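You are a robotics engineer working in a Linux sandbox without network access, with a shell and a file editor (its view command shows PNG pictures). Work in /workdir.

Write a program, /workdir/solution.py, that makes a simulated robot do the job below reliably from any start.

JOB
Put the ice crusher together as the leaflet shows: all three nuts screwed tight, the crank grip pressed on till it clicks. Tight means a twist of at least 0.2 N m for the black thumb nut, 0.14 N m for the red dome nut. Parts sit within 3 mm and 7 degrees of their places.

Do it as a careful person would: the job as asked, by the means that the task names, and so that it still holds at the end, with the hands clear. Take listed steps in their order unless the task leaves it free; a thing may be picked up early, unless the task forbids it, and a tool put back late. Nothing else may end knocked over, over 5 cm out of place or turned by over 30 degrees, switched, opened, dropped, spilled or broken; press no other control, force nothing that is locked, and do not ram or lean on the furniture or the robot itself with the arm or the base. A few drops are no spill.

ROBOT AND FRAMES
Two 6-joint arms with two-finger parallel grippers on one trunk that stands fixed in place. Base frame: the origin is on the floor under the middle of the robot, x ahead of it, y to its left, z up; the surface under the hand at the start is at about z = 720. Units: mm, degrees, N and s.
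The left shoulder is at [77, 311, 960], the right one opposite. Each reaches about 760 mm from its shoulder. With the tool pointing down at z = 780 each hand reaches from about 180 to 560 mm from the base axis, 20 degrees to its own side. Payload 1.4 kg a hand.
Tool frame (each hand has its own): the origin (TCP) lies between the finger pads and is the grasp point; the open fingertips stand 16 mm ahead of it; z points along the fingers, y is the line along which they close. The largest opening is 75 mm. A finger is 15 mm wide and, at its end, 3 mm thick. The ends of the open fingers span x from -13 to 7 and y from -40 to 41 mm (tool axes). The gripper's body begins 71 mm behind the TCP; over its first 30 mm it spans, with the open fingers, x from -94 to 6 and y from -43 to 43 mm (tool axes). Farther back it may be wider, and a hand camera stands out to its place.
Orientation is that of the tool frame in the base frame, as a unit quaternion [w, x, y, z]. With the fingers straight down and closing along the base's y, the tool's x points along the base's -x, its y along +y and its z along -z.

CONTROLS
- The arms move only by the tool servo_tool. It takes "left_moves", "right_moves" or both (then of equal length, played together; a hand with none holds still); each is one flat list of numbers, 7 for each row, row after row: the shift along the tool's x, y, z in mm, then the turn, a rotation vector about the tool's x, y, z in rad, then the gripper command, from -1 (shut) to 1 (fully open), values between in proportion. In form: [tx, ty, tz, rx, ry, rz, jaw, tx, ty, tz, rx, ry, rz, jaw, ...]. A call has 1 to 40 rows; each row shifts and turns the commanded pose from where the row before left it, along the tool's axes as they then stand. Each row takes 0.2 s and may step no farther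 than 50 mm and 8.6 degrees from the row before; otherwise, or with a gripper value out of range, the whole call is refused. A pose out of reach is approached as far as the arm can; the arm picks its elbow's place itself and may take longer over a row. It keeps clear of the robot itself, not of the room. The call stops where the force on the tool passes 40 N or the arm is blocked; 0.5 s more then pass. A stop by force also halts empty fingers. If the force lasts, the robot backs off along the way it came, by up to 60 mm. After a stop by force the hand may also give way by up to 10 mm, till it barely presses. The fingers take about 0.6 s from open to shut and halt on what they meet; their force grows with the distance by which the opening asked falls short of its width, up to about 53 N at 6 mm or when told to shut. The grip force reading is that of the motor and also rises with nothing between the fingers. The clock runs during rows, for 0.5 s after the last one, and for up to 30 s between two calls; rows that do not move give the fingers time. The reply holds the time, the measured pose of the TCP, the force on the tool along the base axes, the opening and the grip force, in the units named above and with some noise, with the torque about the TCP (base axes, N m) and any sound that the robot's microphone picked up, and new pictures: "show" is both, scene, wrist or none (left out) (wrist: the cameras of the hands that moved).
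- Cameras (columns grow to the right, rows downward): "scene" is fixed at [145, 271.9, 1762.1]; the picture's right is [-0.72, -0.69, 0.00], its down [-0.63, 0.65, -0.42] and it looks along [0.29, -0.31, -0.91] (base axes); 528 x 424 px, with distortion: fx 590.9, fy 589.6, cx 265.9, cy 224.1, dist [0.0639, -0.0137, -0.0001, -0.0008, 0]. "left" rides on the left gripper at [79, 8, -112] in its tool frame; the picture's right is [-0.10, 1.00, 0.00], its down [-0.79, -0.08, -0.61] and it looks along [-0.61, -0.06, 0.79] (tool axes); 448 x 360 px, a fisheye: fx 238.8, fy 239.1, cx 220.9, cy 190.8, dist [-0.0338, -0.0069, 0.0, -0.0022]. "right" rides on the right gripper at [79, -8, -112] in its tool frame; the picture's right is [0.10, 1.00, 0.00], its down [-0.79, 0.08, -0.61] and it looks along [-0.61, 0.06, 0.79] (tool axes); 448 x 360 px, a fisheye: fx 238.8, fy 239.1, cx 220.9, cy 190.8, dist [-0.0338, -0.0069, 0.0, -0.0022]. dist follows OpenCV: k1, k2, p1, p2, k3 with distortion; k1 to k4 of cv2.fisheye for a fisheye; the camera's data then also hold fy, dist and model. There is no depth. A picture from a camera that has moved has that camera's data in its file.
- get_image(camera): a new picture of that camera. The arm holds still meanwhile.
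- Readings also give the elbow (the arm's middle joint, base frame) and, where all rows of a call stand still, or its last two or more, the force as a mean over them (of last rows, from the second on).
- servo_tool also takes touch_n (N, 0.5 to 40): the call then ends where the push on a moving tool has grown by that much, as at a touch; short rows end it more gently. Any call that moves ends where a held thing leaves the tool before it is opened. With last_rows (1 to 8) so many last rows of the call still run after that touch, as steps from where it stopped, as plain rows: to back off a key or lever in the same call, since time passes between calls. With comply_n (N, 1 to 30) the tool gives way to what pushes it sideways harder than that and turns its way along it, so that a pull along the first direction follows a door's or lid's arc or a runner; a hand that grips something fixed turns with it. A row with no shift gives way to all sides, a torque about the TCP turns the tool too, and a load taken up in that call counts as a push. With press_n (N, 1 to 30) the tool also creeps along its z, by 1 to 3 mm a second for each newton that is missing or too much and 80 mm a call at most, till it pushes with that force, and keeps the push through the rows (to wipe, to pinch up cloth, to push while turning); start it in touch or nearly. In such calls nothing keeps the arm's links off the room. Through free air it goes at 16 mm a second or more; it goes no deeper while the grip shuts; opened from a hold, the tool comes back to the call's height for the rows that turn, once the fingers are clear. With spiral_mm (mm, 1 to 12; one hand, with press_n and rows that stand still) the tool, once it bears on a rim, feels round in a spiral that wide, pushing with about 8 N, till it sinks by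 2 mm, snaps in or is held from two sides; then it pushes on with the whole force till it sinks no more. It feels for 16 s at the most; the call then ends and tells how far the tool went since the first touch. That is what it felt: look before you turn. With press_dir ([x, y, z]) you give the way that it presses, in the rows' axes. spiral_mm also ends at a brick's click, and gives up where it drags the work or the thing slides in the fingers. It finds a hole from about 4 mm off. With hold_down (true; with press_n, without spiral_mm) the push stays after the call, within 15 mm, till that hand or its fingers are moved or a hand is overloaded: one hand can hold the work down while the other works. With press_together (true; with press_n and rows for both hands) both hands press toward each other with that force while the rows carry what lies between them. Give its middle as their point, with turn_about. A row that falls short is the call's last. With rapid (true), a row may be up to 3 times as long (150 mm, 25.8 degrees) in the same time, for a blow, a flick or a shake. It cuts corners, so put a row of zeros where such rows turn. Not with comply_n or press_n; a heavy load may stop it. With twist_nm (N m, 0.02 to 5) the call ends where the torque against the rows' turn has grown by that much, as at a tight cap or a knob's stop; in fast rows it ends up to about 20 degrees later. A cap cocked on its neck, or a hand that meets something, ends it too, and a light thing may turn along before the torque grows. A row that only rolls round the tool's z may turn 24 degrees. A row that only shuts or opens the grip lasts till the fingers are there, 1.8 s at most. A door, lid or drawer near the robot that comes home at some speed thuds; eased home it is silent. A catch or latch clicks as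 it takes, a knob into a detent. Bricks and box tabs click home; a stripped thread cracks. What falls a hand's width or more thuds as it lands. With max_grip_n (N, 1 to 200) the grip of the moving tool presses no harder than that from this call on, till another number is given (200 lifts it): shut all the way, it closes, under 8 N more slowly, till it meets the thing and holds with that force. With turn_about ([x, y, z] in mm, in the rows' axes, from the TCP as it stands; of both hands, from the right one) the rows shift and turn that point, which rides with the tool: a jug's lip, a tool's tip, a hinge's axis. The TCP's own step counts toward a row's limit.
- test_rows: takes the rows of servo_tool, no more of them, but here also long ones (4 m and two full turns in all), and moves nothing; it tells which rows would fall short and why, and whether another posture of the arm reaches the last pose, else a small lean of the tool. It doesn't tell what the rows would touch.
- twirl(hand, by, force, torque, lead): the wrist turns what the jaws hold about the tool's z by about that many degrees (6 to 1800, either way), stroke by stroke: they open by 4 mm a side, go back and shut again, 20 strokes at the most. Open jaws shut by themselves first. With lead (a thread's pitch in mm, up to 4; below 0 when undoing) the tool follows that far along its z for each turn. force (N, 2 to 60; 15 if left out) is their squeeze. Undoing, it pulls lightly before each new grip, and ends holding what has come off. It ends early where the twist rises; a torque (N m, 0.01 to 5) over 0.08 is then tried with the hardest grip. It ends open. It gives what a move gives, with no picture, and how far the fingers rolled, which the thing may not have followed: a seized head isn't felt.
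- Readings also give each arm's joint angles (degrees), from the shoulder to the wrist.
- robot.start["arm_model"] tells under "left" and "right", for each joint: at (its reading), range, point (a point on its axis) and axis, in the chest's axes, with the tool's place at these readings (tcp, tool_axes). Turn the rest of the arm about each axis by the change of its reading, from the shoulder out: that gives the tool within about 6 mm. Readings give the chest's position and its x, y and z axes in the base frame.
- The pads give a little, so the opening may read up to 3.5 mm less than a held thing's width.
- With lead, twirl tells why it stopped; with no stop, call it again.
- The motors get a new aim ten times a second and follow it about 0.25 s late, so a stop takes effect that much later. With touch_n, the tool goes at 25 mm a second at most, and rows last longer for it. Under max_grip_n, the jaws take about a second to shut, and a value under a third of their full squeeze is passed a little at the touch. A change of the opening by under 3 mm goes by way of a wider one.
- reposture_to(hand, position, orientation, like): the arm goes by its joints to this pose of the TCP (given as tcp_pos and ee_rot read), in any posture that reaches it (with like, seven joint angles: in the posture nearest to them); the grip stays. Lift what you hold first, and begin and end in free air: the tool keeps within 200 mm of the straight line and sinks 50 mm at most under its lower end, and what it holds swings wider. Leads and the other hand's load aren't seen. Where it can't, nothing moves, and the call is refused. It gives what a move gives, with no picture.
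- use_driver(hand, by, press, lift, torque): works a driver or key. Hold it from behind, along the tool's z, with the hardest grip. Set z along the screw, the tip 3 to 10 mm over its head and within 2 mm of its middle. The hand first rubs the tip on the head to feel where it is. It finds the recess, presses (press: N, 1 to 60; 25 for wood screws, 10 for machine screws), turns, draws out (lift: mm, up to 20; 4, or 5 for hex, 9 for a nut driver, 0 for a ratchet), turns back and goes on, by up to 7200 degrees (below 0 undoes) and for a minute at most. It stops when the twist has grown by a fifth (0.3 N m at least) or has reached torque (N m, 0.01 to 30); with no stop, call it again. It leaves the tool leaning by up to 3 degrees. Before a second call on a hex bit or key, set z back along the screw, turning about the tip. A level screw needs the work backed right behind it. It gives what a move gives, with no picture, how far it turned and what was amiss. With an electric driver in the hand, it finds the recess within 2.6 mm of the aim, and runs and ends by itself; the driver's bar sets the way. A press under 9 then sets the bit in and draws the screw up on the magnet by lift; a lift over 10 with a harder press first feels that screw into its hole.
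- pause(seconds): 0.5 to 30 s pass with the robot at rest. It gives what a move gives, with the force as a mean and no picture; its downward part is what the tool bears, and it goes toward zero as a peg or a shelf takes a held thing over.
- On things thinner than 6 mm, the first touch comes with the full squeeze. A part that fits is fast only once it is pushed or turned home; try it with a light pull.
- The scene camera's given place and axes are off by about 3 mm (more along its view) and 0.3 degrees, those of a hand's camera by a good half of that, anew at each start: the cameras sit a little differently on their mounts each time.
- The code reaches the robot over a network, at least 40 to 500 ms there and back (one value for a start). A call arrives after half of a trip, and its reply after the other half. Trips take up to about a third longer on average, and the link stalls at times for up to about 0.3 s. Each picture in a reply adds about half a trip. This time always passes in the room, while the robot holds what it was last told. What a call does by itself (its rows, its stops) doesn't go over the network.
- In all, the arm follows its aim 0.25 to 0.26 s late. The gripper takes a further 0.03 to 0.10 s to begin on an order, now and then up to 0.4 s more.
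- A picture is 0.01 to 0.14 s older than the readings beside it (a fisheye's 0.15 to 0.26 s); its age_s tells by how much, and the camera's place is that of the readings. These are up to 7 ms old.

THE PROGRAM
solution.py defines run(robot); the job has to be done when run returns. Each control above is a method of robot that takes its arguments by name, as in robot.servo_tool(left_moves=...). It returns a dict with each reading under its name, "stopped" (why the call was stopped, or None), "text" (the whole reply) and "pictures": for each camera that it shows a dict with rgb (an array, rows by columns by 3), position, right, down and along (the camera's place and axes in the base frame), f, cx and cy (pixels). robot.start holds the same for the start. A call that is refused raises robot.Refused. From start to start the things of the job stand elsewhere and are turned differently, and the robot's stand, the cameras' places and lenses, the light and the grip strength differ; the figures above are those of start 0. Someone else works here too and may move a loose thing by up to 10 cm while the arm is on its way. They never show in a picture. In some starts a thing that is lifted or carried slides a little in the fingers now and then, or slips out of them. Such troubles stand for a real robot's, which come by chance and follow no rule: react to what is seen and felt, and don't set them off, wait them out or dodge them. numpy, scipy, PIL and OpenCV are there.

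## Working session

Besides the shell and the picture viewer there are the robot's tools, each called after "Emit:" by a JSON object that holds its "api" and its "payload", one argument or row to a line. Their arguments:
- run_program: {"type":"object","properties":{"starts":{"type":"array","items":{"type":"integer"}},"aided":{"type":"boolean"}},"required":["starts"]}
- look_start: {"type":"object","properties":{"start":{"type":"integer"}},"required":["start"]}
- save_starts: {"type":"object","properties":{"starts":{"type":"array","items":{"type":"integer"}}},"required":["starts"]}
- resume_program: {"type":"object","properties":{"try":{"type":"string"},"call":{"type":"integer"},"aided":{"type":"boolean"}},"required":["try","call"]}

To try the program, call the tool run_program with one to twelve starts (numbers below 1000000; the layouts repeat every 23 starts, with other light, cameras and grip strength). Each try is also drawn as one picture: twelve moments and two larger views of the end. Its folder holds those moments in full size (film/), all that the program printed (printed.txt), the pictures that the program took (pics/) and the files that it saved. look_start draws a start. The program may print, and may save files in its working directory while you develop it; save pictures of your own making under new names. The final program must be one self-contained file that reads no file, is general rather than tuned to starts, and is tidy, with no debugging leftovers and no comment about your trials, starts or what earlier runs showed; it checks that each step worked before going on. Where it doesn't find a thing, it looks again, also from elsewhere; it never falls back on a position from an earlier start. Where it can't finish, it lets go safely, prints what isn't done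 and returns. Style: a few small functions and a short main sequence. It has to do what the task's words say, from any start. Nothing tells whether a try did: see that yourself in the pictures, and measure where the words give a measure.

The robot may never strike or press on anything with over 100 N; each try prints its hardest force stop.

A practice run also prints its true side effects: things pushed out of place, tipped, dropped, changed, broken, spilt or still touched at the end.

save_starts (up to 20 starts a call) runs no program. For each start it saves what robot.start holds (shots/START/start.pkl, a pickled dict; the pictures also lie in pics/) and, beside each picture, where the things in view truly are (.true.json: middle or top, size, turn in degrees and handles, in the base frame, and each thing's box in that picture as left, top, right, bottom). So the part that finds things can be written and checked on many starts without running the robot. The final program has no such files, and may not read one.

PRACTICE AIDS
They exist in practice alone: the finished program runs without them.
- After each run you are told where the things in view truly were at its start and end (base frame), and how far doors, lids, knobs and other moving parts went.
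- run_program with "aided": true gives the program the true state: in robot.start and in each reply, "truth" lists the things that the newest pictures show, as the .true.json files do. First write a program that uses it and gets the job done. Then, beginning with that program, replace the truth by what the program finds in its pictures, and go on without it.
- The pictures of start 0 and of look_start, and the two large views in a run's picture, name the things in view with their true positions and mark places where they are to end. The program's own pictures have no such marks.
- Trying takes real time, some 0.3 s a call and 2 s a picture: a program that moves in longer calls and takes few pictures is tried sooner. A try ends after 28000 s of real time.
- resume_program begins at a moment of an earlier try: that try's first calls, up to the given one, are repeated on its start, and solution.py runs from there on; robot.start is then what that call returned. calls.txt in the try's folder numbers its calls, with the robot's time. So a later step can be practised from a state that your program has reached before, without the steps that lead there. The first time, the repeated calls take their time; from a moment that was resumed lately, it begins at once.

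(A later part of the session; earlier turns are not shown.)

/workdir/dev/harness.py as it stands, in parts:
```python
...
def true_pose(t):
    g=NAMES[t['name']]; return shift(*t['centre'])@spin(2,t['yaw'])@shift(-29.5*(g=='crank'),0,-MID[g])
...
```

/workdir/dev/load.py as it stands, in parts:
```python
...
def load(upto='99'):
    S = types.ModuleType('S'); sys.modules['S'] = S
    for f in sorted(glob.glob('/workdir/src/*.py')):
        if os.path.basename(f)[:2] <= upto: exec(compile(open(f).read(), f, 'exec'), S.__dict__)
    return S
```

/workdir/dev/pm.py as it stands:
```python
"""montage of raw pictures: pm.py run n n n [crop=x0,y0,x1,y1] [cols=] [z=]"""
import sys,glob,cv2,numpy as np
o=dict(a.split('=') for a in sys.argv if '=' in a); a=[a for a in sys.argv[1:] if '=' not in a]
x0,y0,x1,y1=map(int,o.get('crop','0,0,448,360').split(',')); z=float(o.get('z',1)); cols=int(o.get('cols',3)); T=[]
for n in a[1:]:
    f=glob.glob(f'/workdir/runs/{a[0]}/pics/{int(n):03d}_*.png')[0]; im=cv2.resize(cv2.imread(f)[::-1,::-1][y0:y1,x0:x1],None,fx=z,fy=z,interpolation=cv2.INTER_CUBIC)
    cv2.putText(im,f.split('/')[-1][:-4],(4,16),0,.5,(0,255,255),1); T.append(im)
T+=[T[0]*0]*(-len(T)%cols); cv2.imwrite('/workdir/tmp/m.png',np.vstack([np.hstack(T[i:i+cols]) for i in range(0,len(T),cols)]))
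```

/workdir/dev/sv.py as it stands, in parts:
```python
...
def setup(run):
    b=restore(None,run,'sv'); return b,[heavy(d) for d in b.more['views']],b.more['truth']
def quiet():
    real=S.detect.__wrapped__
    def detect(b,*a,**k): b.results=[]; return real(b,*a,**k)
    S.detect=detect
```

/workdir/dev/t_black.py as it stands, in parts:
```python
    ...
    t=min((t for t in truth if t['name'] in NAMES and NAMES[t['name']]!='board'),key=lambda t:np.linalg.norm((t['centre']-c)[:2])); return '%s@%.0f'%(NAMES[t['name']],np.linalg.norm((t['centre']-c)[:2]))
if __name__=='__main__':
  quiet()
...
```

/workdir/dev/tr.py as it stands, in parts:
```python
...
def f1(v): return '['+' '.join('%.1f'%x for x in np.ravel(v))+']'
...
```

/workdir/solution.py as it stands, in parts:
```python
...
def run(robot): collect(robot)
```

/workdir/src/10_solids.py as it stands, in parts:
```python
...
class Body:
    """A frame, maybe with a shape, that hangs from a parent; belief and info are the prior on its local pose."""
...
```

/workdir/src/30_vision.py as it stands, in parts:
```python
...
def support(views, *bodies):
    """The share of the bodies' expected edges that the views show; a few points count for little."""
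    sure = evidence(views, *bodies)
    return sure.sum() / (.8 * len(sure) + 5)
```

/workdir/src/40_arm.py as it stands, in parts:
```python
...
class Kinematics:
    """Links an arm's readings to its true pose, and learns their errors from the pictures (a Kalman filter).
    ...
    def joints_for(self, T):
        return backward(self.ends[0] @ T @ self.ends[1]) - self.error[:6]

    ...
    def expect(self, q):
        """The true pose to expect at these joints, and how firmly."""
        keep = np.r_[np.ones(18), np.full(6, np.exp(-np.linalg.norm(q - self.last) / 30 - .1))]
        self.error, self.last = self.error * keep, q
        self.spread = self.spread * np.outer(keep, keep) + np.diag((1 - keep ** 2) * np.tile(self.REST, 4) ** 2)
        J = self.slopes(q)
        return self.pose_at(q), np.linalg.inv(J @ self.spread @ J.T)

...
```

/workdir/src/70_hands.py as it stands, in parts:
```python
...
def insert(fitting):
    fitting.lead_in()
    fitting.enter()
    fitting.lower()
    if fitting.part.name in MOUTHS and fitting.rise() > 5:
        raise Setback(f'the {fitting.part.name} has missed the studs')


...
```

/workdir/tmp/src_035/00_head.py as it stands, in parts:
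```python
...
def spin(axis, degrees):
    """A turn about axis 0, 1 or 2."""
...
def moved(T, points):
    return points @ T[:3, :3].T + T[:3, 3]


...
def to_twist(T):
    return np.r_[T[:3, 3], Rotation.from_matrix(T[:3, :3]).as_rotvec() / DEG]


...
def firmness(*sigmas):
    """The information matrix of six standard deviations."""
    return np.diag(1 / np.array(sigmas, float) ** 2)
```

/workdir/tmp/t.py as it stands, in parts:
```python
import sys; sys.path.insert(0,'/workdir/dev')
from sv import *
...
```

View /workdir/tmp/m.png

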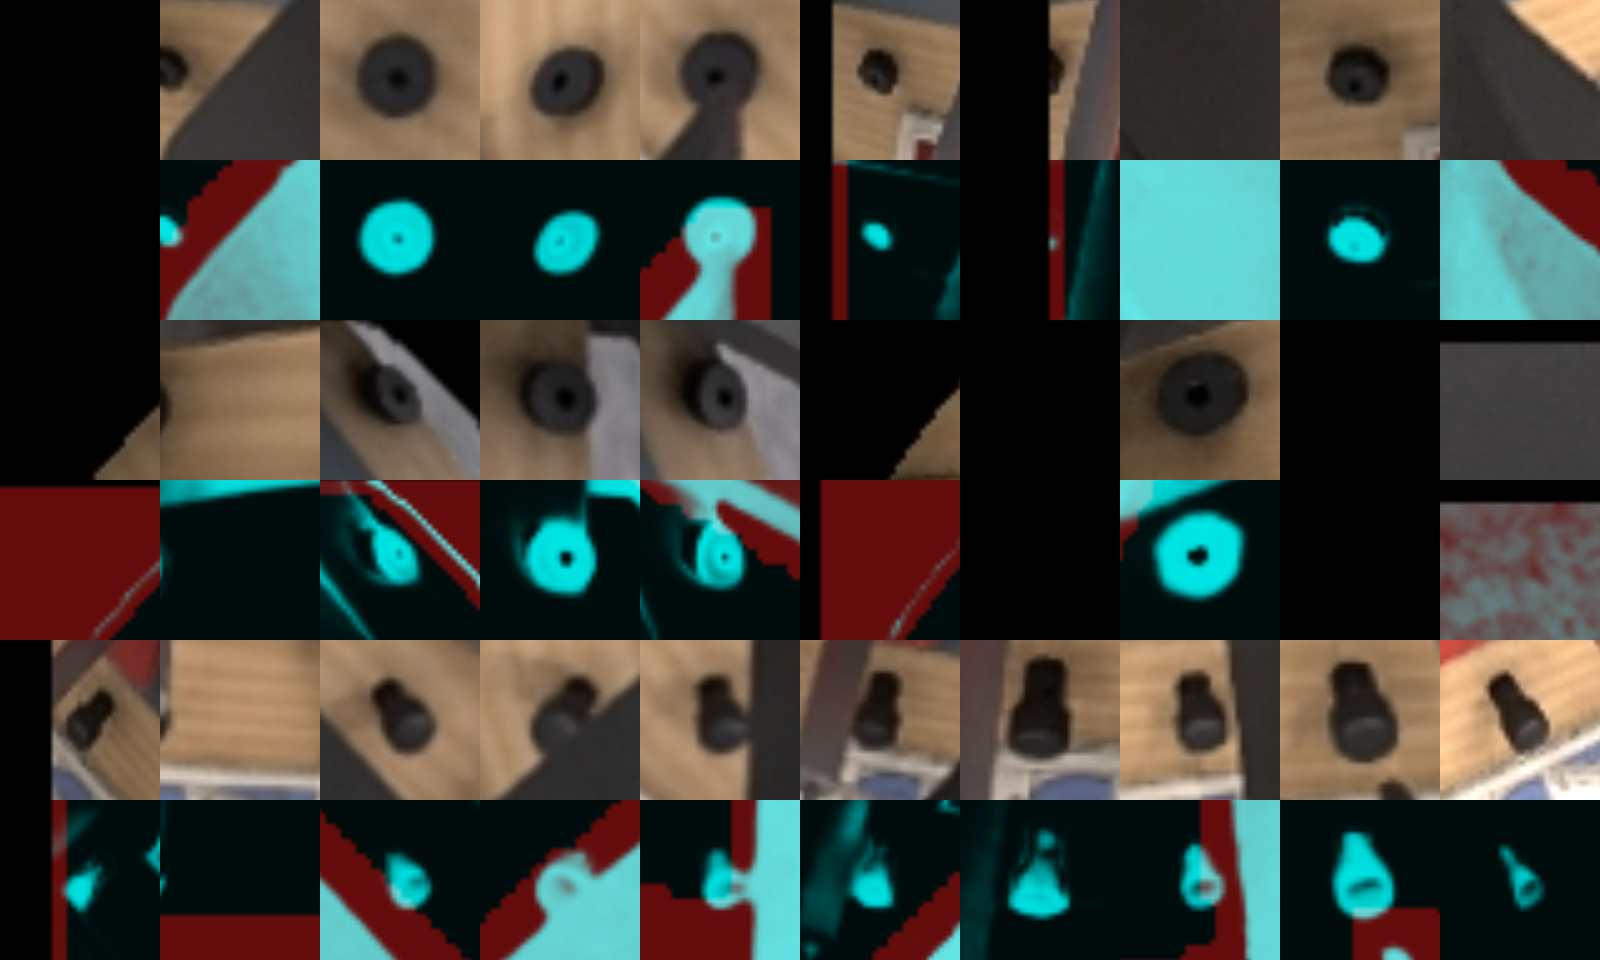

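Emit:
{"api": "run_program", "payload": {
  "starts": [1012,1013,1014,1015,1016,1017,1018,1019,1021,1022,1023,1024],
  "aided": true
}}

```text
start 1012: the program ran to its end; ended at 64 s after 36 calls; force stops 0; side effects: none; picture: runs/039_start1012/film.png
truly, at the start (base frame, mm): crusher stand middle [482.0, 14.0, 803.0], turned -90.0 degrees; steel catch cup middle [540.0, 184.0, 763.0], turned 3.0 degrees; red mill housing middle [467.0, 259.0, 792.0], turned 0.0 degrees; brass bush middle [618.0, 175.0, 726.0], turned -36.0 degrees; toothed ring middle [326.0, 73.0, 748.0], turned 4.0 degrees; toothed rotor middle [596.0, 11.0, 769.0], turned -100.0 degrees; white hopper middle [467.0, -231.0, 754.0], turned 0.0 degrees; blue hopper lid middle [347.0, -151.0, 741.0], turned -180.0 degrees; crank arm middle [263.0, -52.0, 738.0], turned 124.0 degrees; black thumb nut middle [333.0, -17.0, 736.0], turned -151.0 degrees; black thumb nut middle [427.0, 160.0, 736.0], turned 49.0 degrees; red dome nut middle [236.0, -173.0, 730.0], turned 64.0 degrees; black crank grip middle [587.0, 120.0, 737.0], turned -174.0 degrees; crusher parts board middle [422.0, 14.0, 724.0], turned -90.0 degrees; leaflet middle [746.0, -70.0, 853.0], turned -91.0 degrees; folded teal t-shirt middle [402.0, -484.0, 749.0], turned 1.0 degrees
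truly, at the end (base frame, mm): crusher stand middle [482.0, 14.0, 803.0], turned -90.0 degrees; steel catch cup middle [540.0, 184.0, 763.0], turned 3.0 degrees; red mill housing middle [467.0, 259.0, 792.0], turned 0.0 degrees; brass bush middle [618.0, 175.0, 726.0], turned -36.0 degrees; toothed ring middle [326.0, 73.0, 748.0], turned 4.0 degrees; toothed rotor middle [596.0, 11.0, 769.0], turned -100.0 degrees; white hopper middle [467.0, -231.0, 754.0], turned 0.0 degrees; blue hopper lid middle [347.0, -151.0, 741.0], turned -180.0 degrees; crank arm middle [263.0, -52.0, 738.0], turned 124.0 degrees; black thumb nut middle [333.0, -17.0, 736.0], turned -151.0 degrees; black thumb nut middle [427.0, 160.0, 736.0], turned 49.0 degrees; red dome nut middle [236.0, -173.0, 730.0], turned 64.0 degrees; black crank grip middle [587.0, 120.0, 737.0], turned -174.0 degrees; crusher parts board middle [422.0, 14.0, 724.0], turned -90.0 degrees; folded teal t-shirt middle [402.0, -484.0, 749.0], turned 1.0 degrees; folded teal t-shirt middle [397.0, -467.0, 729.0], turned -1.0 degrees

start 1013: the program ran to its end; ended at 69 s after 36 calls; force stops 0; side effects: none; picture: runs/039_start1013/film.png
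truly, at the start (base frame, mm): crusher stand middle [482.0, -36.0, 803.0], turned -90.0 degrees; steel catch cup middle [333.0, 194.0, 763.0], turned 16.0 degrees; red mill housing middle [467.0, 209.0, 792.0], turned 0.0 degrees; brass bush middle [472.0, 149.0, 735.0], turned 129.0 degrees; toothed ring middle [287.0, 351.0, 739.0], turned 69.0 degrees; toothed rotor middle [529.0, 115.0, 778.0], turned 99.0 degrees; white hopper middle [467.0, -281.0, 754.0], turned 0.0 degrees; blue hopper lid middle [300.0, -187.0, 741.0], turned 19.0 degrees; crank arm middle [278.0, -45.0, 740.0], turned 154.0 degrees; black thumb nut middle [606.0, -154.0, 728.0], turned -31.0 degrees; black thumb nut middle [611.0, -36.0, 728.0], turned 95.0 degrees; red dome nut middle [391.0, -105.0, 739.0], turned -17.0 degrees; black crank grip middle [407.0, 42.0, 746.0], turned -128.0 degrees; crusher parts board middle [422.0, -36.0, 724.0], turned -90.0 degrees; teal t-shirt middle [490.0, 428.0, 734.0]
truly, at the end (base frame, mm): crusher stand middle [482.0, -36.0, 803.0], turned -90.0 degrees; steel catch cup middle [333.0, 194.0, 763.0], turned 16.0 degrees; red mill housing middle [467.0, 209.0, 792.0], turned 0.0 degrees; brass bush middle [472.0, 149.0, 735.0], turned 129.0 degrees; toothed ring middle [287.0, 351.0, 739.0], turned 69.0 degrees; toothed rotor middle [529.0, 115.0, 778.0], turned 99.0 degrees; white hopper middle [467.0, -281.0, 754.0], turned 0.0 degrees; blue hopper lid middle [300.0, -187.0, 741.0], turned 19.0 degrees; crank arm middle [278.0, -45.0, 740.0], turned 154.0 degrees; black thumb nut middle [606.0, -154.0, 728.0], turned -31.0 degrees; black thumb nut middle [611.0, -36.0, 728.0], turned 95.0 degrees; red dome nut middle [391.0, -105.0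, 739.0], turned -17.0 degrees; black crank grip middle [407.0, 42.0, 746.0], turned -128.0 degrees; teal t-shirt middle [490.0, 428.0, 734.0]; folded teal t-shirt middle [402.0, -535.0, 749.0], turned 1.0 degrees; folded teal t-shirt middle [397.0, -517.0, 729.0], turned -1.0 degrees

start 1014: the program ran to its end; ended at 59 s after 36 calls; force stops 0; side effects: none; picture: runs/039_start1014/film.png
truly, at the start (base frame, mm): crusher stand middle [482.0, 14.0, 803.0], turned -90.0 degrees; steel catch cup middle [368.0, 166.0, 763.0], turned 3.0 degrees; red mill housing middle [467.0, 259.0, 792.0], turned 0.0 degrees; brass bush middle [273.0, 115.0, 735.0], turned 26.0 degrees; toothed ring middle [246.0, 271.0, 744.0], turned 2.0 degrees; toothed rotor middle [489.0, 172.0, 778.0], turned -53.0 degrees; white hopper middle [467.0, -231.0, 754.0], turned 0.0 degrees; blue hopper lid middle [299.0, -148.0, 741.0], turned -6.0 degrees; crank arm middle [375.0, 83.0, 740.0], turned -1.0 degrees; black thumb nut middle [444.0, -116.0, 736.0], turned -61.0 degrees; black thumb nut middle [380.0, -143.0, 736.0], turned 24.0 degrees; red dome nut middle [308.0, -22.0, 739.0], turned 169.0 degrees; black crank grip middle [600.0, -62.0, 737.0], turned -51.0 degrees; crusher parts board middle [422.0, 14.0, 724.0], turned -90.0 degrees; folded teal t-shirt middle [402.0, -485.0, 749.0], turned 1.0 degrees; folded teal t-shirt middle [397.0, -467.0, 729.0], turned -1.0 degrees
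truly, at the end (base frame, mm): crusher stand middle [482.0, 14.0, 803.0], turned -90.0 degrees; steel catch cup middle [368.0, 166.0, 763.0], turned 3.0 degrees; red mill housing middle [467.0, 259.0, 792.0], turned 0.0 degrees; brass bush middle [273.0, 115.0, 735.0], turned 26.0 degrees; toothed ring middle [246.0, 271.0, 744.0], turned 2.0 degrees; toothed rotor middle [489.0, 172.0, 778.0], turned -53.0 degrees; white hopper middle [467.0, -231.0, 754.0], turned 0.0 degrees; blue hopper lid middle [299.0, -148.0, 741.0], turned -6.0 degrees; crank arm middle [375.0, 83.0, 740.0], turned -1.0 degrees; black thumb nut middle [444.0, -116.0, 736.0], turned -61.0 degrees; black thumb nut middle [380.0, -143.0, 736.0], turned 24.0 degrees; red dome nut middle [308.0, -22.0, 739.0], turned 169.0 degrees; black crank grip middle [600.0, -62.0, 737.0], turned -51.0 degrees; crusher parts board middle [422.0, 14.0, 724.0], turned -90.0 degrees; folded teal t-shirt middle [402.0, -485.0, 749.0], turned 1.0 degrees; folded teal t-shirt middle [397.0, -467.0, 729.0], turned -1.0 degrees

start 1015: the program ran to its end; ended at 62 s after 34 calls; force stops 0; side effects: none; picture: runs/039_start1015/film.png
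truly, at the start (base frame, mm): crusher stand middle [457.0, -366.0, 803.0], turned -135.0 degrees; steel catch cup middle [504.0, -180.0, 763.0], turned -123.0 degrees; red mill housing middle [651.0, -273.0, 792.0], turned 142.0 degrees; brass bush middle [395.0, -280.0, 735.0], turned 68.0 degrees; toothed ring middle [509.0, -58.0, 748.0], turned 99.0 degrees; toothed rotor middle [442.0, -237.0, 778.0], turned 15.0 degrees; white hopper middle [350.0, -527.0, 754.0], turned -32.0 degrees; blue hopper lid middle [245.0, -387.0, 741.0], turned 135.0 degrees; crank arm middle [315.0, -223.0, 740.0], turned 145.0 degrees; black thumb nut middle [350.0, -330.0, 736.0], turned 146.0 degrees; black thumb nut middle [565.0, -469.0, 728.0], turned -65.0 degrees; red dome nut middle [178.0, -371.0, 739.0], turned 116.0 degrees; black crank grip middle [397.0, -89.0, 737.0], turned -135.0 degrees; crusher parts board middle [415.0, -324.0, 724.0], turned -135.0 degrees; folded teal t-shirt middle [48.0, -662.0, 749.0], turned -44.0 degrees; folded teal t-shirt middle [56.0, -646.0, 729.0], turned -46.0 degrees
truly, at the end (base frame, mm): crusher stand middle [457.0, -366.0, 803.0], turned -135.0 degrees; steel catch cup middle [504.0, -180.0, 763.0], turned -123.0 degrees; red mill housing middle [651.0, -273.0, 792.0], turned 142.0 degrees; brass bush middle [395.0, -280.0, 735.0], turned 68.0 degrees; toothed ring middle [509.0, -58.0, 748.0], turned 99.0 degrees; toothed rotor middle [442.0, -237.0, 778.0], turned 15.0 degrees; white hopper middle [350.0, -527.0, 754.0], turned -32.0 degrees; blue hopper lid middle [245.0, -387.0, 741.0], turned 135.0 degrees; crank arm middle [315.0, -223.0, 740.0], turned 145.0 degrees; black thumb nut middle [350.0, -330.0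, 736.0], turned 146.0 degrees; black thumb nut middle [565.0, -469.0, 728.0], turned -65.0 degrees; red dome nut middle [178.0, -371.0, 739.0], turned 116.0 degrees; black crank grip middle [397.0, -89.0, 737.0], turned -135.0 degrees; crusher parts board middle [415.0, -324.0, 724.0], turned -135.0 degrees; folded teal t-shirt middle [48.0, -662.0, 749.0], turned -44.0 degrees; folded teal t-shirt middle [56.0, -646.0, 729.0], turned -46.0 degrees

start 1016: the program ran to its end; ended at 73 s after 36 calls; force stops 0; side effects: none; picture: runs/039_start1016/film.png
truly, at the start (base frame, mm): crusher stand middle [501.0, 22.0, 803.0], turned -113.0 degrees; steel catch cup middle [283.0, 193.0, 763.0], turned -95.0 degrees; red mill housing middle [417.0, 259.0, 792.0], turned 0.0 degrees; brass bush middle [572.0, 176.0, 726.0], turned 69.0 degrees; toothed ring middle [203.0, 279.0, 745.0], turned 139.0 degrees; toothed rotor middle [467.0, 169.0, 778.0], turned 180.0 degrees; white hopper middle [417.0, -231.0, 754.0], turned 0.0 degrees; blue hopper lid middle [340.0, -95.0, 741.0], turned 1.0 degrees; crank arm middle [360.0, 84.0, 740.0], turned 117.0 degrees; black thumb nut middle [187.0, -95.0, 728.0], turned -169.0 degrees; black thumb nut middle [208.0, 43.0, 732.0], turned 89.0 degrees; red dome nut middle [189.0, -228.0, 730.0], turned 129.0 degrees; black crank grip middle [203.0, 119.0, 737.0], turned 75.0 degrees; crusher parts board middle [372.0, 14.0, 724.0], turned -90.0 degrees; folded teal t-shirt middle [352.0, -485.0, 749.0], turned 1.0 degrees; folded teal t-shirt middle [347.0, -467.0, 729.0], turned -1.0 degrees
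truly, at the end (base frame, mm): crusher stand middle [501.0, 22.0, 803.0], turned -113.0 degrees; steel catch cup middle [283.0, 193.0, 763.0], turned -95.0 degrees; red mill housing middle [417.0, 259.0, 792.0], turned 0.0 degrees; brass bush middle [572.0, 176.0, 726.0], turned 69.0 degrees; toothed ring middle [203.0, 279.0, 745.0], turned 139.0 degrees; toothed rotor middle [467.0, 169.0, 778.0], turned 180.0 degrees; white hopper middle [417.0, -231.0, 754.0], turned 0.0 degrees; blue hopper lid middle [340.0, -95.0, 741.0], turned 1.0 degrees; crank arm middle [360.0, 84.0, 740.0], turned 117.0 degrees; black thumb nut middle [187.0, -95.0, 728.0], turned -169.0 degrees; black thumb nut middle [208.0, 43.0, 732.0], turned 89.0 degrees; red dome nut middle [189.0, -228.0, 730.0], turned 129.0 degrees; crusher parts board middle [372.0, 14.0, 724.0], turned -90.0 degrees; folded teal t-shirt middle [352.0, -485.0, 749.0], turned 1.0 degrees; folded teal t-shirt middle [347.0, -467.0, 729.0], turned -1.0 degrees; leaflet middle [730.0, -79.0, 853.0], turned -88.0 degrees

start 1017: the program ran to its end; ended at 54 s after 36 calls; force stops 0; side effects: none; picture: runs/039_start1017/film.png
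truly, at the start (base frame, mm): crusher stand middle [482.0, 14.0, 803.0], turned -90.0 degrees; steel catch cup middle [597.0, 96.0, 758.0], turned 79.0 degrees; red mill housing middle [467.0, 259.0, 792.0], turned 0.0 degrees; brass bush middle [333.0, -64.0, 735.0], turned 111.0 degrees; toothed ring middle [247.0, 221.0, 744.0], turned 2.0 degrees; toothed rotor middle [401.0, 181.0, 778.0], turned -98.0 degrees; white hopper middle [467.0, -231.0, 754.0], turned 0.0 degrees; blue hopper lid middle [347.0, -151.0, 741.0], turned 180.0 degrees; crank arm middle [301.0, -24.0, 740.0], turned -176.0 degrees; black thumb nut middle [609.0, 175.0, 728.0], turned 76.0 degrees; black thumb nut middle [235.0, -118.0, 727.0], turned -122.0 degrees; red dome nut middle [252.0, -209.0, 730.0], turned 78.0 degrees; black crank grip middle [309.0, 87.0, 746.0], turned -108.0 degrees; crusher parts board middle [422.0, 14.0, 724.0], turned -90.0 degrees; folded teal t-shirt middle [402.0, -485.0, 749.0], turned 1.0 degrees; folded teal t-shirt middle [397.0, -467.0, 729.0], turned -1.0 degrees
truly, at the end (base frame, mm): crusher stand middle [482.0, 14.0, 803.0], turned -90.0 degrees; steel catch cup middle [597.0, 96.0, 758.0], turned 79.0 degrees; red mill housing middle [467.0, 259.0, 792.0], turned 0.0 degrees; brass bush middle [333.0, -64.0, 735.0], turned 111.0 degrees; toothed ring middle [247.0, 221.0, 744.0], turned 2.0 degrees; toothed rotor middle [401.0, 181.0, 778.0], turned -98.0 degrees; white hopper middle [467.0, -231.0, 754.0], turned 0.0 degrees; blue hopper lid middle [347.0, -151.0, 741.0], turned 180.0 degrees; crank arm middle [301.0, -24.0, 740.0], turned -176.0 degrees; black thumb nut middle [609.0, 175.0, 728.0], turned 76.0 degrees; black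 thumb nut middle [235.0, -118.0, 727.0], turned -122.0 degrees; red dome nut middle [252.0, -209.0, 730.0], turned 78.0 degrees; black crank grip middle [309.0, 87.0, 746.0], turned -108.0 degrees; crusher parts board middle [422.0, 14.0, 724.0], turned -90.0 degrees; folded teal t-shirt middle [402.0, -485.0, 749.0], turned 1.0 degrees; folded teal t-shirt middle [397.0, -467.0, 729.0], turned -1.0 degrees

start 1018: the program ran to its end; ended at 60 s after 34 calls; force stops 0; side effects: none; picture: runs/039_start1018/film.png
truly, at the start (base frame, mm): crusher stand middle [457.0, -366.0, 803.0], turned -135.0 degrees; steel catch cup middle [548.0, -209.0, 763.0], turned -67.0 degrees; red mill housing middle [620.0, -182.0, 792.0], turned -45.0 degrees; brass bush middle [362.0, -361.0, 735.0], turned 118.0 degrees; toothed ring middle [583.0, 17.0, 739.0], turned 147.0 degrees; toothed rotor middle [615.0, -254.0, 778.0], turned 121.0 degrees; white hopper middle [273.0, -529.0, 754.0], turned -45.0 degrees; blue hopper lid middle [245.0, -387.0, 741.0], turned 135.0 degrees; crank arm middle [408.0, -157.0, 740.0], turned -96.0 degrees; black thumb nut middle [467.0, -497.0, 730.0], turned 30.0 degrees; black thumb nut middle [424.0, -281.0, 736.0], turned -138.0 degrees; red dome nut middle [210.0, -290.0, 730.0], turned -150.0 degrees; black crank grip middle [460.0, -14.0, 737.0], turned 33.0 degrees; crusher parts board middle [415.0, -324.0, 724.0], turned -135.0 degrees; leaflet middle [609.0, -580.0, 853.0], turned -130.0 degrees; folded teal t-shirt middle [48.0, -662.0, 749.0], turned -44.0 degrees
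truly, at the end (base frame, mm): crusher stand middle [457.0, -366.0, 803.0], turned -135.0 degrees; steel catch cup middle [548.0, -209.0, 763.0], turned -67.0 degrees; red mill housing middle [620.0, -182.0, 792.0], turned -45.0 degrees; brass bush middle [362.0, -361.0, 735.0], turned 118.0 degrees; toothed ring middle [583.0, 17.0, 739.0], turned 147.0 degrees; toothed rotor middle [615.0, -254.0, 778.0], turned 121.0 degrees; white hopper middle [273.0, -529.0, 754.0], turned -45.0 degrees; blue hopper lid middle [245.0, -387.0, 741.0], turned 135.0 degrees; crank arm middle [408.0, -157.0, 740.0], turned -96.0 degrees; black thumb nut middle [467.0, -497.0, 730.0], turned 30.0 degrees; black thumb nut middle [424.0, -281.0, 736.0], turned -138.0 degrees; red dome nut middle [210.0, -290.0, 730.0], turned -150.0 degrees; black crank grip middle [460.0, -14.0, 737.0], turned 33.0 degrees; leaflet middle [609.0, -580.0, 853.0], turned -130.0 degrees; crusher parts board middle [415.0, -324.0, 724.0], turned -135.0 degrees; folded teal t-shirt middle [48.0, -662.0, 749.0], turned -44.0 degrees

start 1019: the program ran to its end; ended at 58 s after 36 calls; force stops 0; side effects: none; picture: runs/039_start1019/film.png
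truly, at the start (base frame, mm): crusher stand middle [457.0, -296.0, 803.0], turned -135.0 degrees; steel catch cup middle [585.0, -185.0, 763.0], turned 70.0 degrees; red mill housing middle [620.0, -112.0, 792.0], turned -45.0 degrees; brass bush middle [325.0, -146.0, 735.0], turned 141.0 degrees; toothed ring middle [403.0, -23.0, 745.0], turned 4.0 degrees; toothed rotor middle [603.0, -323.0, 769.0], turned 53.0 degrees; white hopper middle [273.0, -458.0, 754.0], turned -45.0 degrees; blue hopper lid middle [245.0, -317.0, 741.0], turned 135.0 degrees; crank arm middle [354.0, -113.0, 740.0], turned -47.0 degrees; black thumb nut middle [400.0, -206.0, 736.0], turned -100.0 degrees; black thumb nut middle [521.0, -410.0, 728.0], turned -84.0 degrees; red dome nut middle [350.0, -267.0, 739.0], turned -100.0 degrees; black crank grip middle [195.0, -265.0, 746.0], turned 50.0 degrees; crusher parts board middle [415.0, -253.0, 724.0], turned -135.0 degrees; folded teal t-shirt middle [48.0, -591.0, 749.0], turned -44.0 degrees; folded teal t-shirt middle [56.0, -576.0, 729.0], turned -46.0 degrees
truly, at the end (base frame, mm): crusher stand middle [457.0, -296.0, 803.0], turned -135.0 degrees; steel catch cup middle [585.0, -185.0, 763.0], turned 70.0 degrees; red mill housing middle [620.0, -112.0, 792.0], turned -45.0 degrees; brass bush middle [325.0, -146.0, 735.0], turned 141.0 degrees; toothed ring middle [403.0, -23.0, 745.0], turned 4.0 degrees; toothed rotor middle [603.0, -323.0, 769.0], turned 53.0 degrees; white hopper middle [273.0, -458.0, 754.0], turned -45.0 degrees; blue hopper lid middle [245.0, -317.0, 741.0], turned 135.0 degrees; crank arm middle [354.0, -113.0, 740.0], turned -47.0 degrees; black thumb nut middle [400.0, -206.0, 736.0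], turned -100.0 degrees; black thumb nut middle [521.0, -410.0, 728.0], turned -84.0 degrees; red dome nut middle [350.0, -267.0, 739.0], turned -100.0 degrees; black crank grip middle [195.0, -265.0, 746.0], turned 50.0 degrees; crusher parts board middle [415.0, -253.0, 724.0], turned -135.0 degrees; folded teal t-shirt middle [48.0, -591.0, 749.0], turned -44.0 degrees; folded teal t-shirt middle [56.0, -576.0, 729.0], turned -46.0 degrees

start 1021: the program ran to its end; ended at 59 s after 36 calls; force stops 0; side effects: none; picture: runs/039_start1021/film.png
truly, at the start (base frame, mm): crusher stand middle [482.0, -36.0, 803.0], turned -90.0 degrees; steel catch cup middle [397.0, 124.0, 763.0], turned 180.0 degrees; red mill housing middle [467.0, 209.0, 792.0], turned 0.0 degrees; brass bush middle [399.0, -15.0, 735.0], turned -8.0 degrees; toothed ring middle [314.0, 204.0, 748.0], turned 180.0 degrees; toothed rotor middle [346.0, 127.0, 778.0], turned 69.0 degrees; white hopper middle [467.0, -281.0, 754.0], turned 0.0 degrees; blue hopper lid middle [318.0, -121.0, 741.0], turned 22.0 degrees; crank arm middle [314.0, 18.0, 740.0], turned -100.0 degrees; black thumb nut middle [591.0, -107.0, 728.0], turned 34.0 degrees; black thumb nut middle [236.0, 39.0, 728.0], turned -57.0 degrees; red dome nut middle [276.0, -228.0, 739.0], turned -28.0 degrees; black crank grip middle [241.0, 210.0, 737.0], turned -147.0 degrees; crusher parts board middle [422.0, -36.0, 724.0], turned -90.0 degrees
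truly, at the end (base frame, mm): crusher stand middle [482.0, -36.0, 803.0], turned -90.0 degrees; steel catch cup middle [397.0, 124.0, 763.0], turned 180.0 degrees; red mill housing middle [467.0, 209.0, 792.0], turned 0.0 degrees; brass bush middle [399.0, -15.0, 735.0], turned -8.0 degrees; toothed ring middle [314.0, 204.0, 748.0], turned 180.0 degrees; toothed rotor middle [346.0, 127.0, 778.0], turned 69.0 degrees; white hopper middle [467.0, -281.0, 754.0], turned 0.0 degrees; blue hopper lid middle [318.0, -121.0, 741.0], turned 22.0 degrees; crank arm middle [314.0, 18.0, 740.0], turned -100.0 degrees; black thumb nut middle [591.0, -107.0, 728.0], turned 34.0 degrees; black thumb nut middle [236.0, 39.0, 728.0], turned -57.0 degrees; red dome nut middle [276.0, -228.0, 739.0], turned -28.0 degrees; teal t-shirt middle [490.0, 428.0, 734.0]; folded teal t-shirt middle [402.0, -535.0, 749.0], turned 1.0 degrees; folded teal t-shirt middle [397.0, -517.0, 729.0], turned -1.0 degrees; crusher parts board middle [422.0, -36.0, 724.0], turned -90.0 degrees

start 1022: the program ran to its end; ended at 62 s after 36 calls; force stops 0; side effects: none; picture: runs/039_start1022/film.png
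truly, at the start (base frame, mm): crusher stand middle [482.0, 14.0, 803.0], turned -90.0 degrees; steel catch cup middle [246.0, 156.0, 758.0], turned 5.0 degrees; red mill housing middle [466.0, 233.0, 792.0], turned 165.0 degrees; brass bush middle [570.0, 135.0, 735.0], turned -30.0 degrees; toothed ring middle [263.0, 312.0, 745.0], turned 44.0 degrees; toothed rotor middle [351.0, 107.0, 778.0], turned 48.0 degrees; white hopper middle [467.0, -231.0, 754.0], turned 0.0 degrees; blue hopper lid middle [347.0, -151.0, 741.0], turned 180.0 degrees; crank arm middle [330.0, -50.0, 740.0], turned -156.0 degrees; black thumb nut middle [601.0, -123.0, 728.0], turned -20.0 degrees; black thumb nut middle [594.0, 53.0, 728.0], turned 78.0 degrees; red dome nut middle [246.0, -130.0, 730.0], turned -25.0 degrees; black crank grip middle [241.0, -220.0, 737.0], turned 77.0 degrees; folded teal t-shirt middle [402.0, -485.0, 749.0], turned 1.0 degrees; folded teal t-shirt middle [397.0, -467.0, 729.0], turned -1.0 degrees; crusher parts board middle [422.0, 14.0, 724.0], turned -90.0 degrees
truly, at the end (base frame, mm): crusher stand middle [482.0, 14.0, 803.0], turned -90.0 degrees; steel catch cup middle [246.0, 156.0, 758.0], turned 5.0 degrees; red mill housing middle [466.0, 233.0, 792.0], turned 165.0 degrees; brass bush middle [570.0, 135.0, 735.0], turned -30.0 degrees; toothed ring middle [263.0, 312.0, 745.0], turned 44.0 degrees; toothed rotor middle [351.0, 107.0, 778.0], turned 48.0 degrees; white hopper middle [467.0, -231.0, 754.0], turned 0.0 degrees; blue hopper lid middle [347.0, -151.0, 741.0], turned 180.0 degrees; crank arm middle [330.0, -50.0, 740.0], turned -156.0 degrees; black thumb nut middle [601.0, -123.0, 728.0], turned -20.0 degrees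; black thumb nut middle [594.0, 53.0, 728.0], turned 78.0 degrees; red dome nut middle [246.0, -130.0, 730.0], turned -25.0 degrees; black crank grip middle [241.0, -220.0, 737.0], turned 77.0 degrees; crusher parts board middle [422.0, 14.0, 724.0], turned -90.0 degrees; folded teal t-shirt middle [402.0, -485.0, 749.0], turned 1.0 degrees; folded teal t-shirt middle [397.0, -467.0, 729.0], turned -1.0 degrees

start 1023: the program ran to its end; ended at 53 s after 36 calls; force stops 0; side effects: none; picture: runs/039_start1023/film.png
truly, at the start (base frame, mm): crusher stand middle [582.0, 14.0, 803.0], turned -90.0 degrees; steel catch cup middle [497.0, 174.0, 763.0], turned 180.0 degrees; red mill housing middle [567.0, 259.0, 792.0], turned 0.0 degrees; brass bush middle [722.0, 97.0, 726.0], turned 147.0 degrees; toothed ring middle [384.0, 258.0, 748.0], turned 61.0 degrees; toothed rotor middle [489.0, 25.0, 778.0], turned -39.0 degrees; white hopper middle [567.0, -231.0, 754.0], turned 0.0 degrees; blue hopper lid middle [434.0, -152.0, 741.0], turned 0.0 degrees; crank arm middle [415.0, 118.0, 740.0], turned 91.0 degrees; black thumb nut middle [352.0, -27.0, 728.0], turned -140.0 degrees; black thumb nut middle [730.0, 51.0, 728.0], turned -86.0 degrees; red dome nut middle [412.0, -246.0, 739.0], turned 180.0 degrees; black crank grip middle [336.0, -96.0, 737.0], turned 138.0 degrees; crusher parts board middle [522.0, 14.0, 724.0], turned -90.0 degrees; teal t-shirt middle [590.0, 478.0, 734.0]; folded teal t-shirt middle [502.0, -485.0, 749.0], turned 1.0 degrees
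truly, at the end (base frame, mm): crusher stand middle [582.0, 14.0, 803.0], turned -90.0 degrees; steel catch cup middle [497.0, 174.0, 763.0], turned 180.0 degrees; red mill housing middle [567.0, 259.0, 792.0], turned 0.0 degrees; brass bush middle [722.0, 97.0, 726.0], turned 147.0 degrees; toothed ring middle [384.0, 258.0, 748.0], turned 61.0 degrees; toothed rotor middle [489.0, 25.0, 778.0], turned -39.0 degrees; white hopper middle [567.0, -231.0, 754.0], turned 0.0 degrees; blue hopper lid middle [434.0, -152.0, 741.0], turned 0.0 degrees; crank arm middle [415.0, 118.0, 740.0], turned 91.0 degrees; black thumb nut middle [352.0, -27.0, 728.0], turned -140.0 degrees; black thumb nut middle [730.0, 51.0, 728.0], turned -86.0 degrees; red dome nut middle [412.0, -246.0, 739.0], turned 180.0 degrees; black crank grip middle [336.0, -96.0, 737.0], turned 138.0 degrees; teal t-shirt middle [590.0, 478.0, 734.0]; crusher parts board middle [522.0, 14.0, 724.0], turned -90.0 degrees; folded teal t-shirt middle [502.0, -485.0, 749.0], turned 1.0 degrees

start 1024: the program ran to its end; ended at 52 s after 36 calls; force stops 0; side effects: none; picture: runs/039_start1024/film.png
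truly, at the start (base frame, mm): crusher stand middle [482.0, -36.0, 803.0], turned -90.0 degrees; steel catch cup middle [427.0, 132.0, 763.0], turned -92.0 degrees; red mill housing middle [467.0, 209.0, 792.0], turned 0.0 degrees; brass bush middle [246.0, -191.0, 726.0], turned -43.0 degrees; toothed ring middle [303.0, 174.0, 748.0], turned 20.0 degrees; toothed rotor middle [606.0, 20.0, 769.0], turned -176.0 degrees; white hopper middle [467.0, -281.0, 754.0], turned 0.0 degrees; blue hopper lid middle [363.0, -110.0, 741.0], turned 10.0 degrees; crank arm middle [339.0, 16.0, 740.0], turned 165.0 degrees; black thumb nut middle [320.0, -201.0, 736.0], turned -135.0 degrees; black thumb nut middle [617.0, -105.0, 728.0], turned -19.0 degrees; red dome nut middle [243.0, -37.0, 730.0], turned -144.0 degrees; black crank grip middle [276.0, -127.0, 746.0], turned 153.0 degrees; teal t-shirt middle [490.0, 428.0, 734.0]; folded teal t-shirt middle [402.0, -535.0, 749.0], turned 1.0 degrees; folded teal t-shirt middle [397.0, -517.0, 729.0], turned -1.0 degrees
truly, at the end (base frame, mm): crusher stand middle [482.0, -36.0, 803.0], turned -90.0 degrees; steel catch cup middle [427.0, 132.0, 763.0], turned -92.0 degrees; red mill housing middle [467.0, 209.0, 792.0], turned 0.0 degrees; brass bush middle [246.0, -191.0, 726.0], turned -43.0 degrees; toothed ring middle [303.0, 174.0, 748.0], turned 20.0 degrees; toothed rotor middle [606.0, 20.0, 769.0], turned -176.0 degrees; white hopper middle [467.0, -281.0, 754.0], turned 0.0 degrees; blue hopper lid middle [363.0, -110.0, 741.0], turned 10.0 degrees; crank arm middle [339.0, 16.0, 740.0], turned 165.0 degrees; black thumb nut middle [320.0, -201.0, 736.0], turned -135.0 degrees; black thumb nut middle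 [617.0, -105.0, 728.0], turned -19.0 degrees; red dome nut middle [243.0, -37.0, 730.0], turned -144.0 degrees; black crank grip middle [276.0, -127.0, 746.0], turned 153.0 degrees; teal t-shirt middle [490.0, 428.0, 734.0]; folded teal t-shirt middle [402.0, -535.0, 749.0], turned 1.0 degrees; folded teal t-shirt middle [397.0, -517.0, 729.0], turned -1.0 degrees
```

```bash
cd /workdir; cp -r src tmp/src_037; cat > dev/t_sv.py <<'EOF'
"""offline first stage of the survey: margins for each part"""
import sys; sys.path.insert(0,'/workdir/dev')
from sv import *
quiet()
def world(b,truth):
    tb=next(t for t in truth if t['name']=='crusher parts board'); TB=true_pose(tb); TB[2,3]=720
    if TB[:2,0]@b.board.T[:2,0]<0: TB=TB@spin(2,180)
    return b.board.T@inv(TB), to_twist(inv(TB)@b.board.T)
def one(run):
    b,V,truth=setup(run); W,off=world(b,truth); t0=time.time()
    for k,v in enumerate(V):
        arm=b.arms[k>1]; H=v.camera.T@inv(arm.camera.local)
        v.camera=Body('camera',local=arm.camera.local,parent=Body('hand',local=H,info=S.Kinematics(arm.sign).expect(arm.model.joints_for(H))[1] if k<4 else firmness(3,3,3,.6,.6,.6)))
    true=[Body(NAMES[t['name']],SHAPES[NAMES[t['name']]],W@true_pose(t)) for t in truth if NAMES.get(t['name'],'board')!='board']
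    out=[]; inner=S.detect
    def detect(b,V,p,*a,**k):
        ok=inner(b,V,p,*a,**k); mine=[moved(t.T,t.middle) for t in true if t.name==p.name]
        d=lambda T:min([np.linalg.norm((moved(T,p.middle)-m)[:2]) for m in mine]+[999])
        R=[f for f in b.results if getattr(f,'name',p.name)==p.name]
        g=max([f for f in R if d(f.T)<12],key=lambda f:f.support+f.score/2,default=None); w=max([f for f in R if d(f.T)>25],key=lambda f:f.support+f.score/2,default=None)
        m=lambda f:f.support+f.score/2 if f else 0
        out.append((p.name,ok and d(p.T)<12,ok,m(g),m(w))); return ok
    S.detect=detect
    if hasattr(S,'identify'): S.identify(b,V)
    else:
        for p in sorted(b.parts,key=lambda p:S.EASIEST_FIRST.index(p.name)): detect(b,V,p)
    S.detect=inner
    for v in V: v.bodies=[b.board]+true
    sup=[support([v],*true) for v in V]
    print(run[9:],'L%d'%(int(run[9:])%23),'%.0fs'%(time.time()-t0),'off',f1(off[[0,1,5]]),'views',' '.join('%d:%.2f'%x for x in enumerate(sup) if x[1]<.33),'|',' '.join('%s%s %.2f/%.2f'%(n,'' if r else ' WRONG' if ok else ' LOST',g,w) for n,r,ok,g,w in out if not r or g-w<.15 or g<.45),flush=True)
if __name__=='__main__':
    import multiprocessing,glob
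    runs=sys.argv[1:] or sorted(p.split('/')[-2] for p in glob.glob('/workdir/runs/*/ck_sv.pkl'))
    cv2.setNumThreads(0)
    with multiprocessing.Pool(2) as P: P.map(one,runs,1)
EOF
time python3 dev/t_sv.py
```

```text
1020 L8 21s off [-7.3 -3.3 0.2] views 1:0.05 | grip WRONG 0.00/0.48 nut LOST 0.00/0.38
54 L8 22s off [-8.9 -4.0 -0.1] views 1:0.07 | grip WRONG 0.00/0.53 nut WRONG 0.00/0.43
1012 L0 22s off [1.5 0.3 0.5] views  | bush LOST 0.19/0.25
1013 L1 23s off [0.3 1.3 -0.2] views  | 
1014 L2 18s off [-0.2 2.9 -0.4] views  | 
1015 L3 21s off [-3.5 -2.8 -0.7] views  | grip 0.76/0.63
1016 L4 19s off [0.8 -1.0 0.4] views  | 
1017 L5 21s off [2.1 2.9 0.2] views  | 
1018 L6 22s off [2.7 -4.0 -0.4] views  | 
1019 L7 22s off [2.2 -3.6 -0.9] views  | 
1021 L9 21s off [-1.0 1.7 -0.5] views  | 
1022 L10 20s off [-0.6 3.7 0.7] views  | 
1023 L11 22s off [3.5 -4.2 -0.6] views  | grip 0.75/0.67
1024 L12 21s off [0.2 2.2 0.5] views  | 
real	2m33.840s
user	5m1.258s
sys	0m0.244s
```

```bash
cd /workdir; cat > tmp/t.py <<'EOF'
import sys; sys.path.insert(0,'/workdir/dev')
from t_sv import *
import glob
seen={}
for f in glob.glob('/workdir/shots/*/pics/*.true.json'):
    n=int(f.split('/')[3])%23
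    for t in json.load(open(f))['things']: seen.setdefault((n,t['name']),t)
for f in glob.glob('/workdir/runs/*/ck_sv.pkl'):
    n=int(f.split('/')[3][9:])%23
    for t in pickle.load(open(f,'rb'))[1]['truth']: seen.setdefault((n,t['name']),t)
for n in range(23):
    if (n,'leaflet') in seen and (n,'crusher parts board') in seen:
        B=true_pose(seen[n,'crusher parts board']); t=seen[n,'leaflet']; print(n,f1(moved(inv(B),np.array(t['centre']))),t['size'],t['yaw']-seen[n,'crusher parts board']['yaw'],t['tilt'],t['foot_top_z'])
EOF
python3 tmp/t.py; python3 dev/pm.py 037_start51 $(ls runs/037_start51/pics/*.png | sed 's/.*\///; s/_.*//' | sort -n | tail -14 | head -8 | tr '\n' ' ') cols=4 z=0.9
```

```text
0 [84.0 324.0 133.5] [420.0, 193.0, 265.0] -1.0 0 [720.0, 985.0]
1 [-79.0 356.0 133.5] [420.0, 193.0, 265.0] 6.0 0 [720.0, 985.0]
3 [38.2 360.6 133.5] [420.0, 193.0, 265.0] -2.0 0 [720.0, 985.0]
4 [93.0 358.0 133.5] [420.0, 193.0, 265.0] 2.0 0 [720.0, 985.0]
6 [43.8 318.2 133.5] [420.0, 193.0, 265.0] 5.0 0 [720.0, 985.0]
7 [21.9 324.6 133.5] [420.0, 193.0, 265.0] -2.0 0 [720.0, 985.0]
8 [26.2 348.6 133.5] [420.0, 193.0, 265.0] -1.0 0 [720.0, 985.0]
9 [106.0 333.0 133.5] [420.0, 193.0, 265.0] 10.0 0 [720.0, 985.0]
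10 [40.0 316.0 133.5] [420.0, 193.0, 265.0] -1.0 0 [720.0, 985.0]
11 [44.0 346.0 133.5] [420.0, 193.0, 265.0] 3.0 0 [720.0, 985.0]
12 [94.0 353.0 133.5] [420.0, 193.0, 265.0] 1.0 0 [720.0, 985.0]
17 [112.4 341.5 133.5] [420.0, 193.0, 265.0] 4.0 0 [720.0, 985.0]
20 [32.5 370.5 133.5] [420.0, 193.0, 265.0] 0.0 0 [720.0, 985.0]
```

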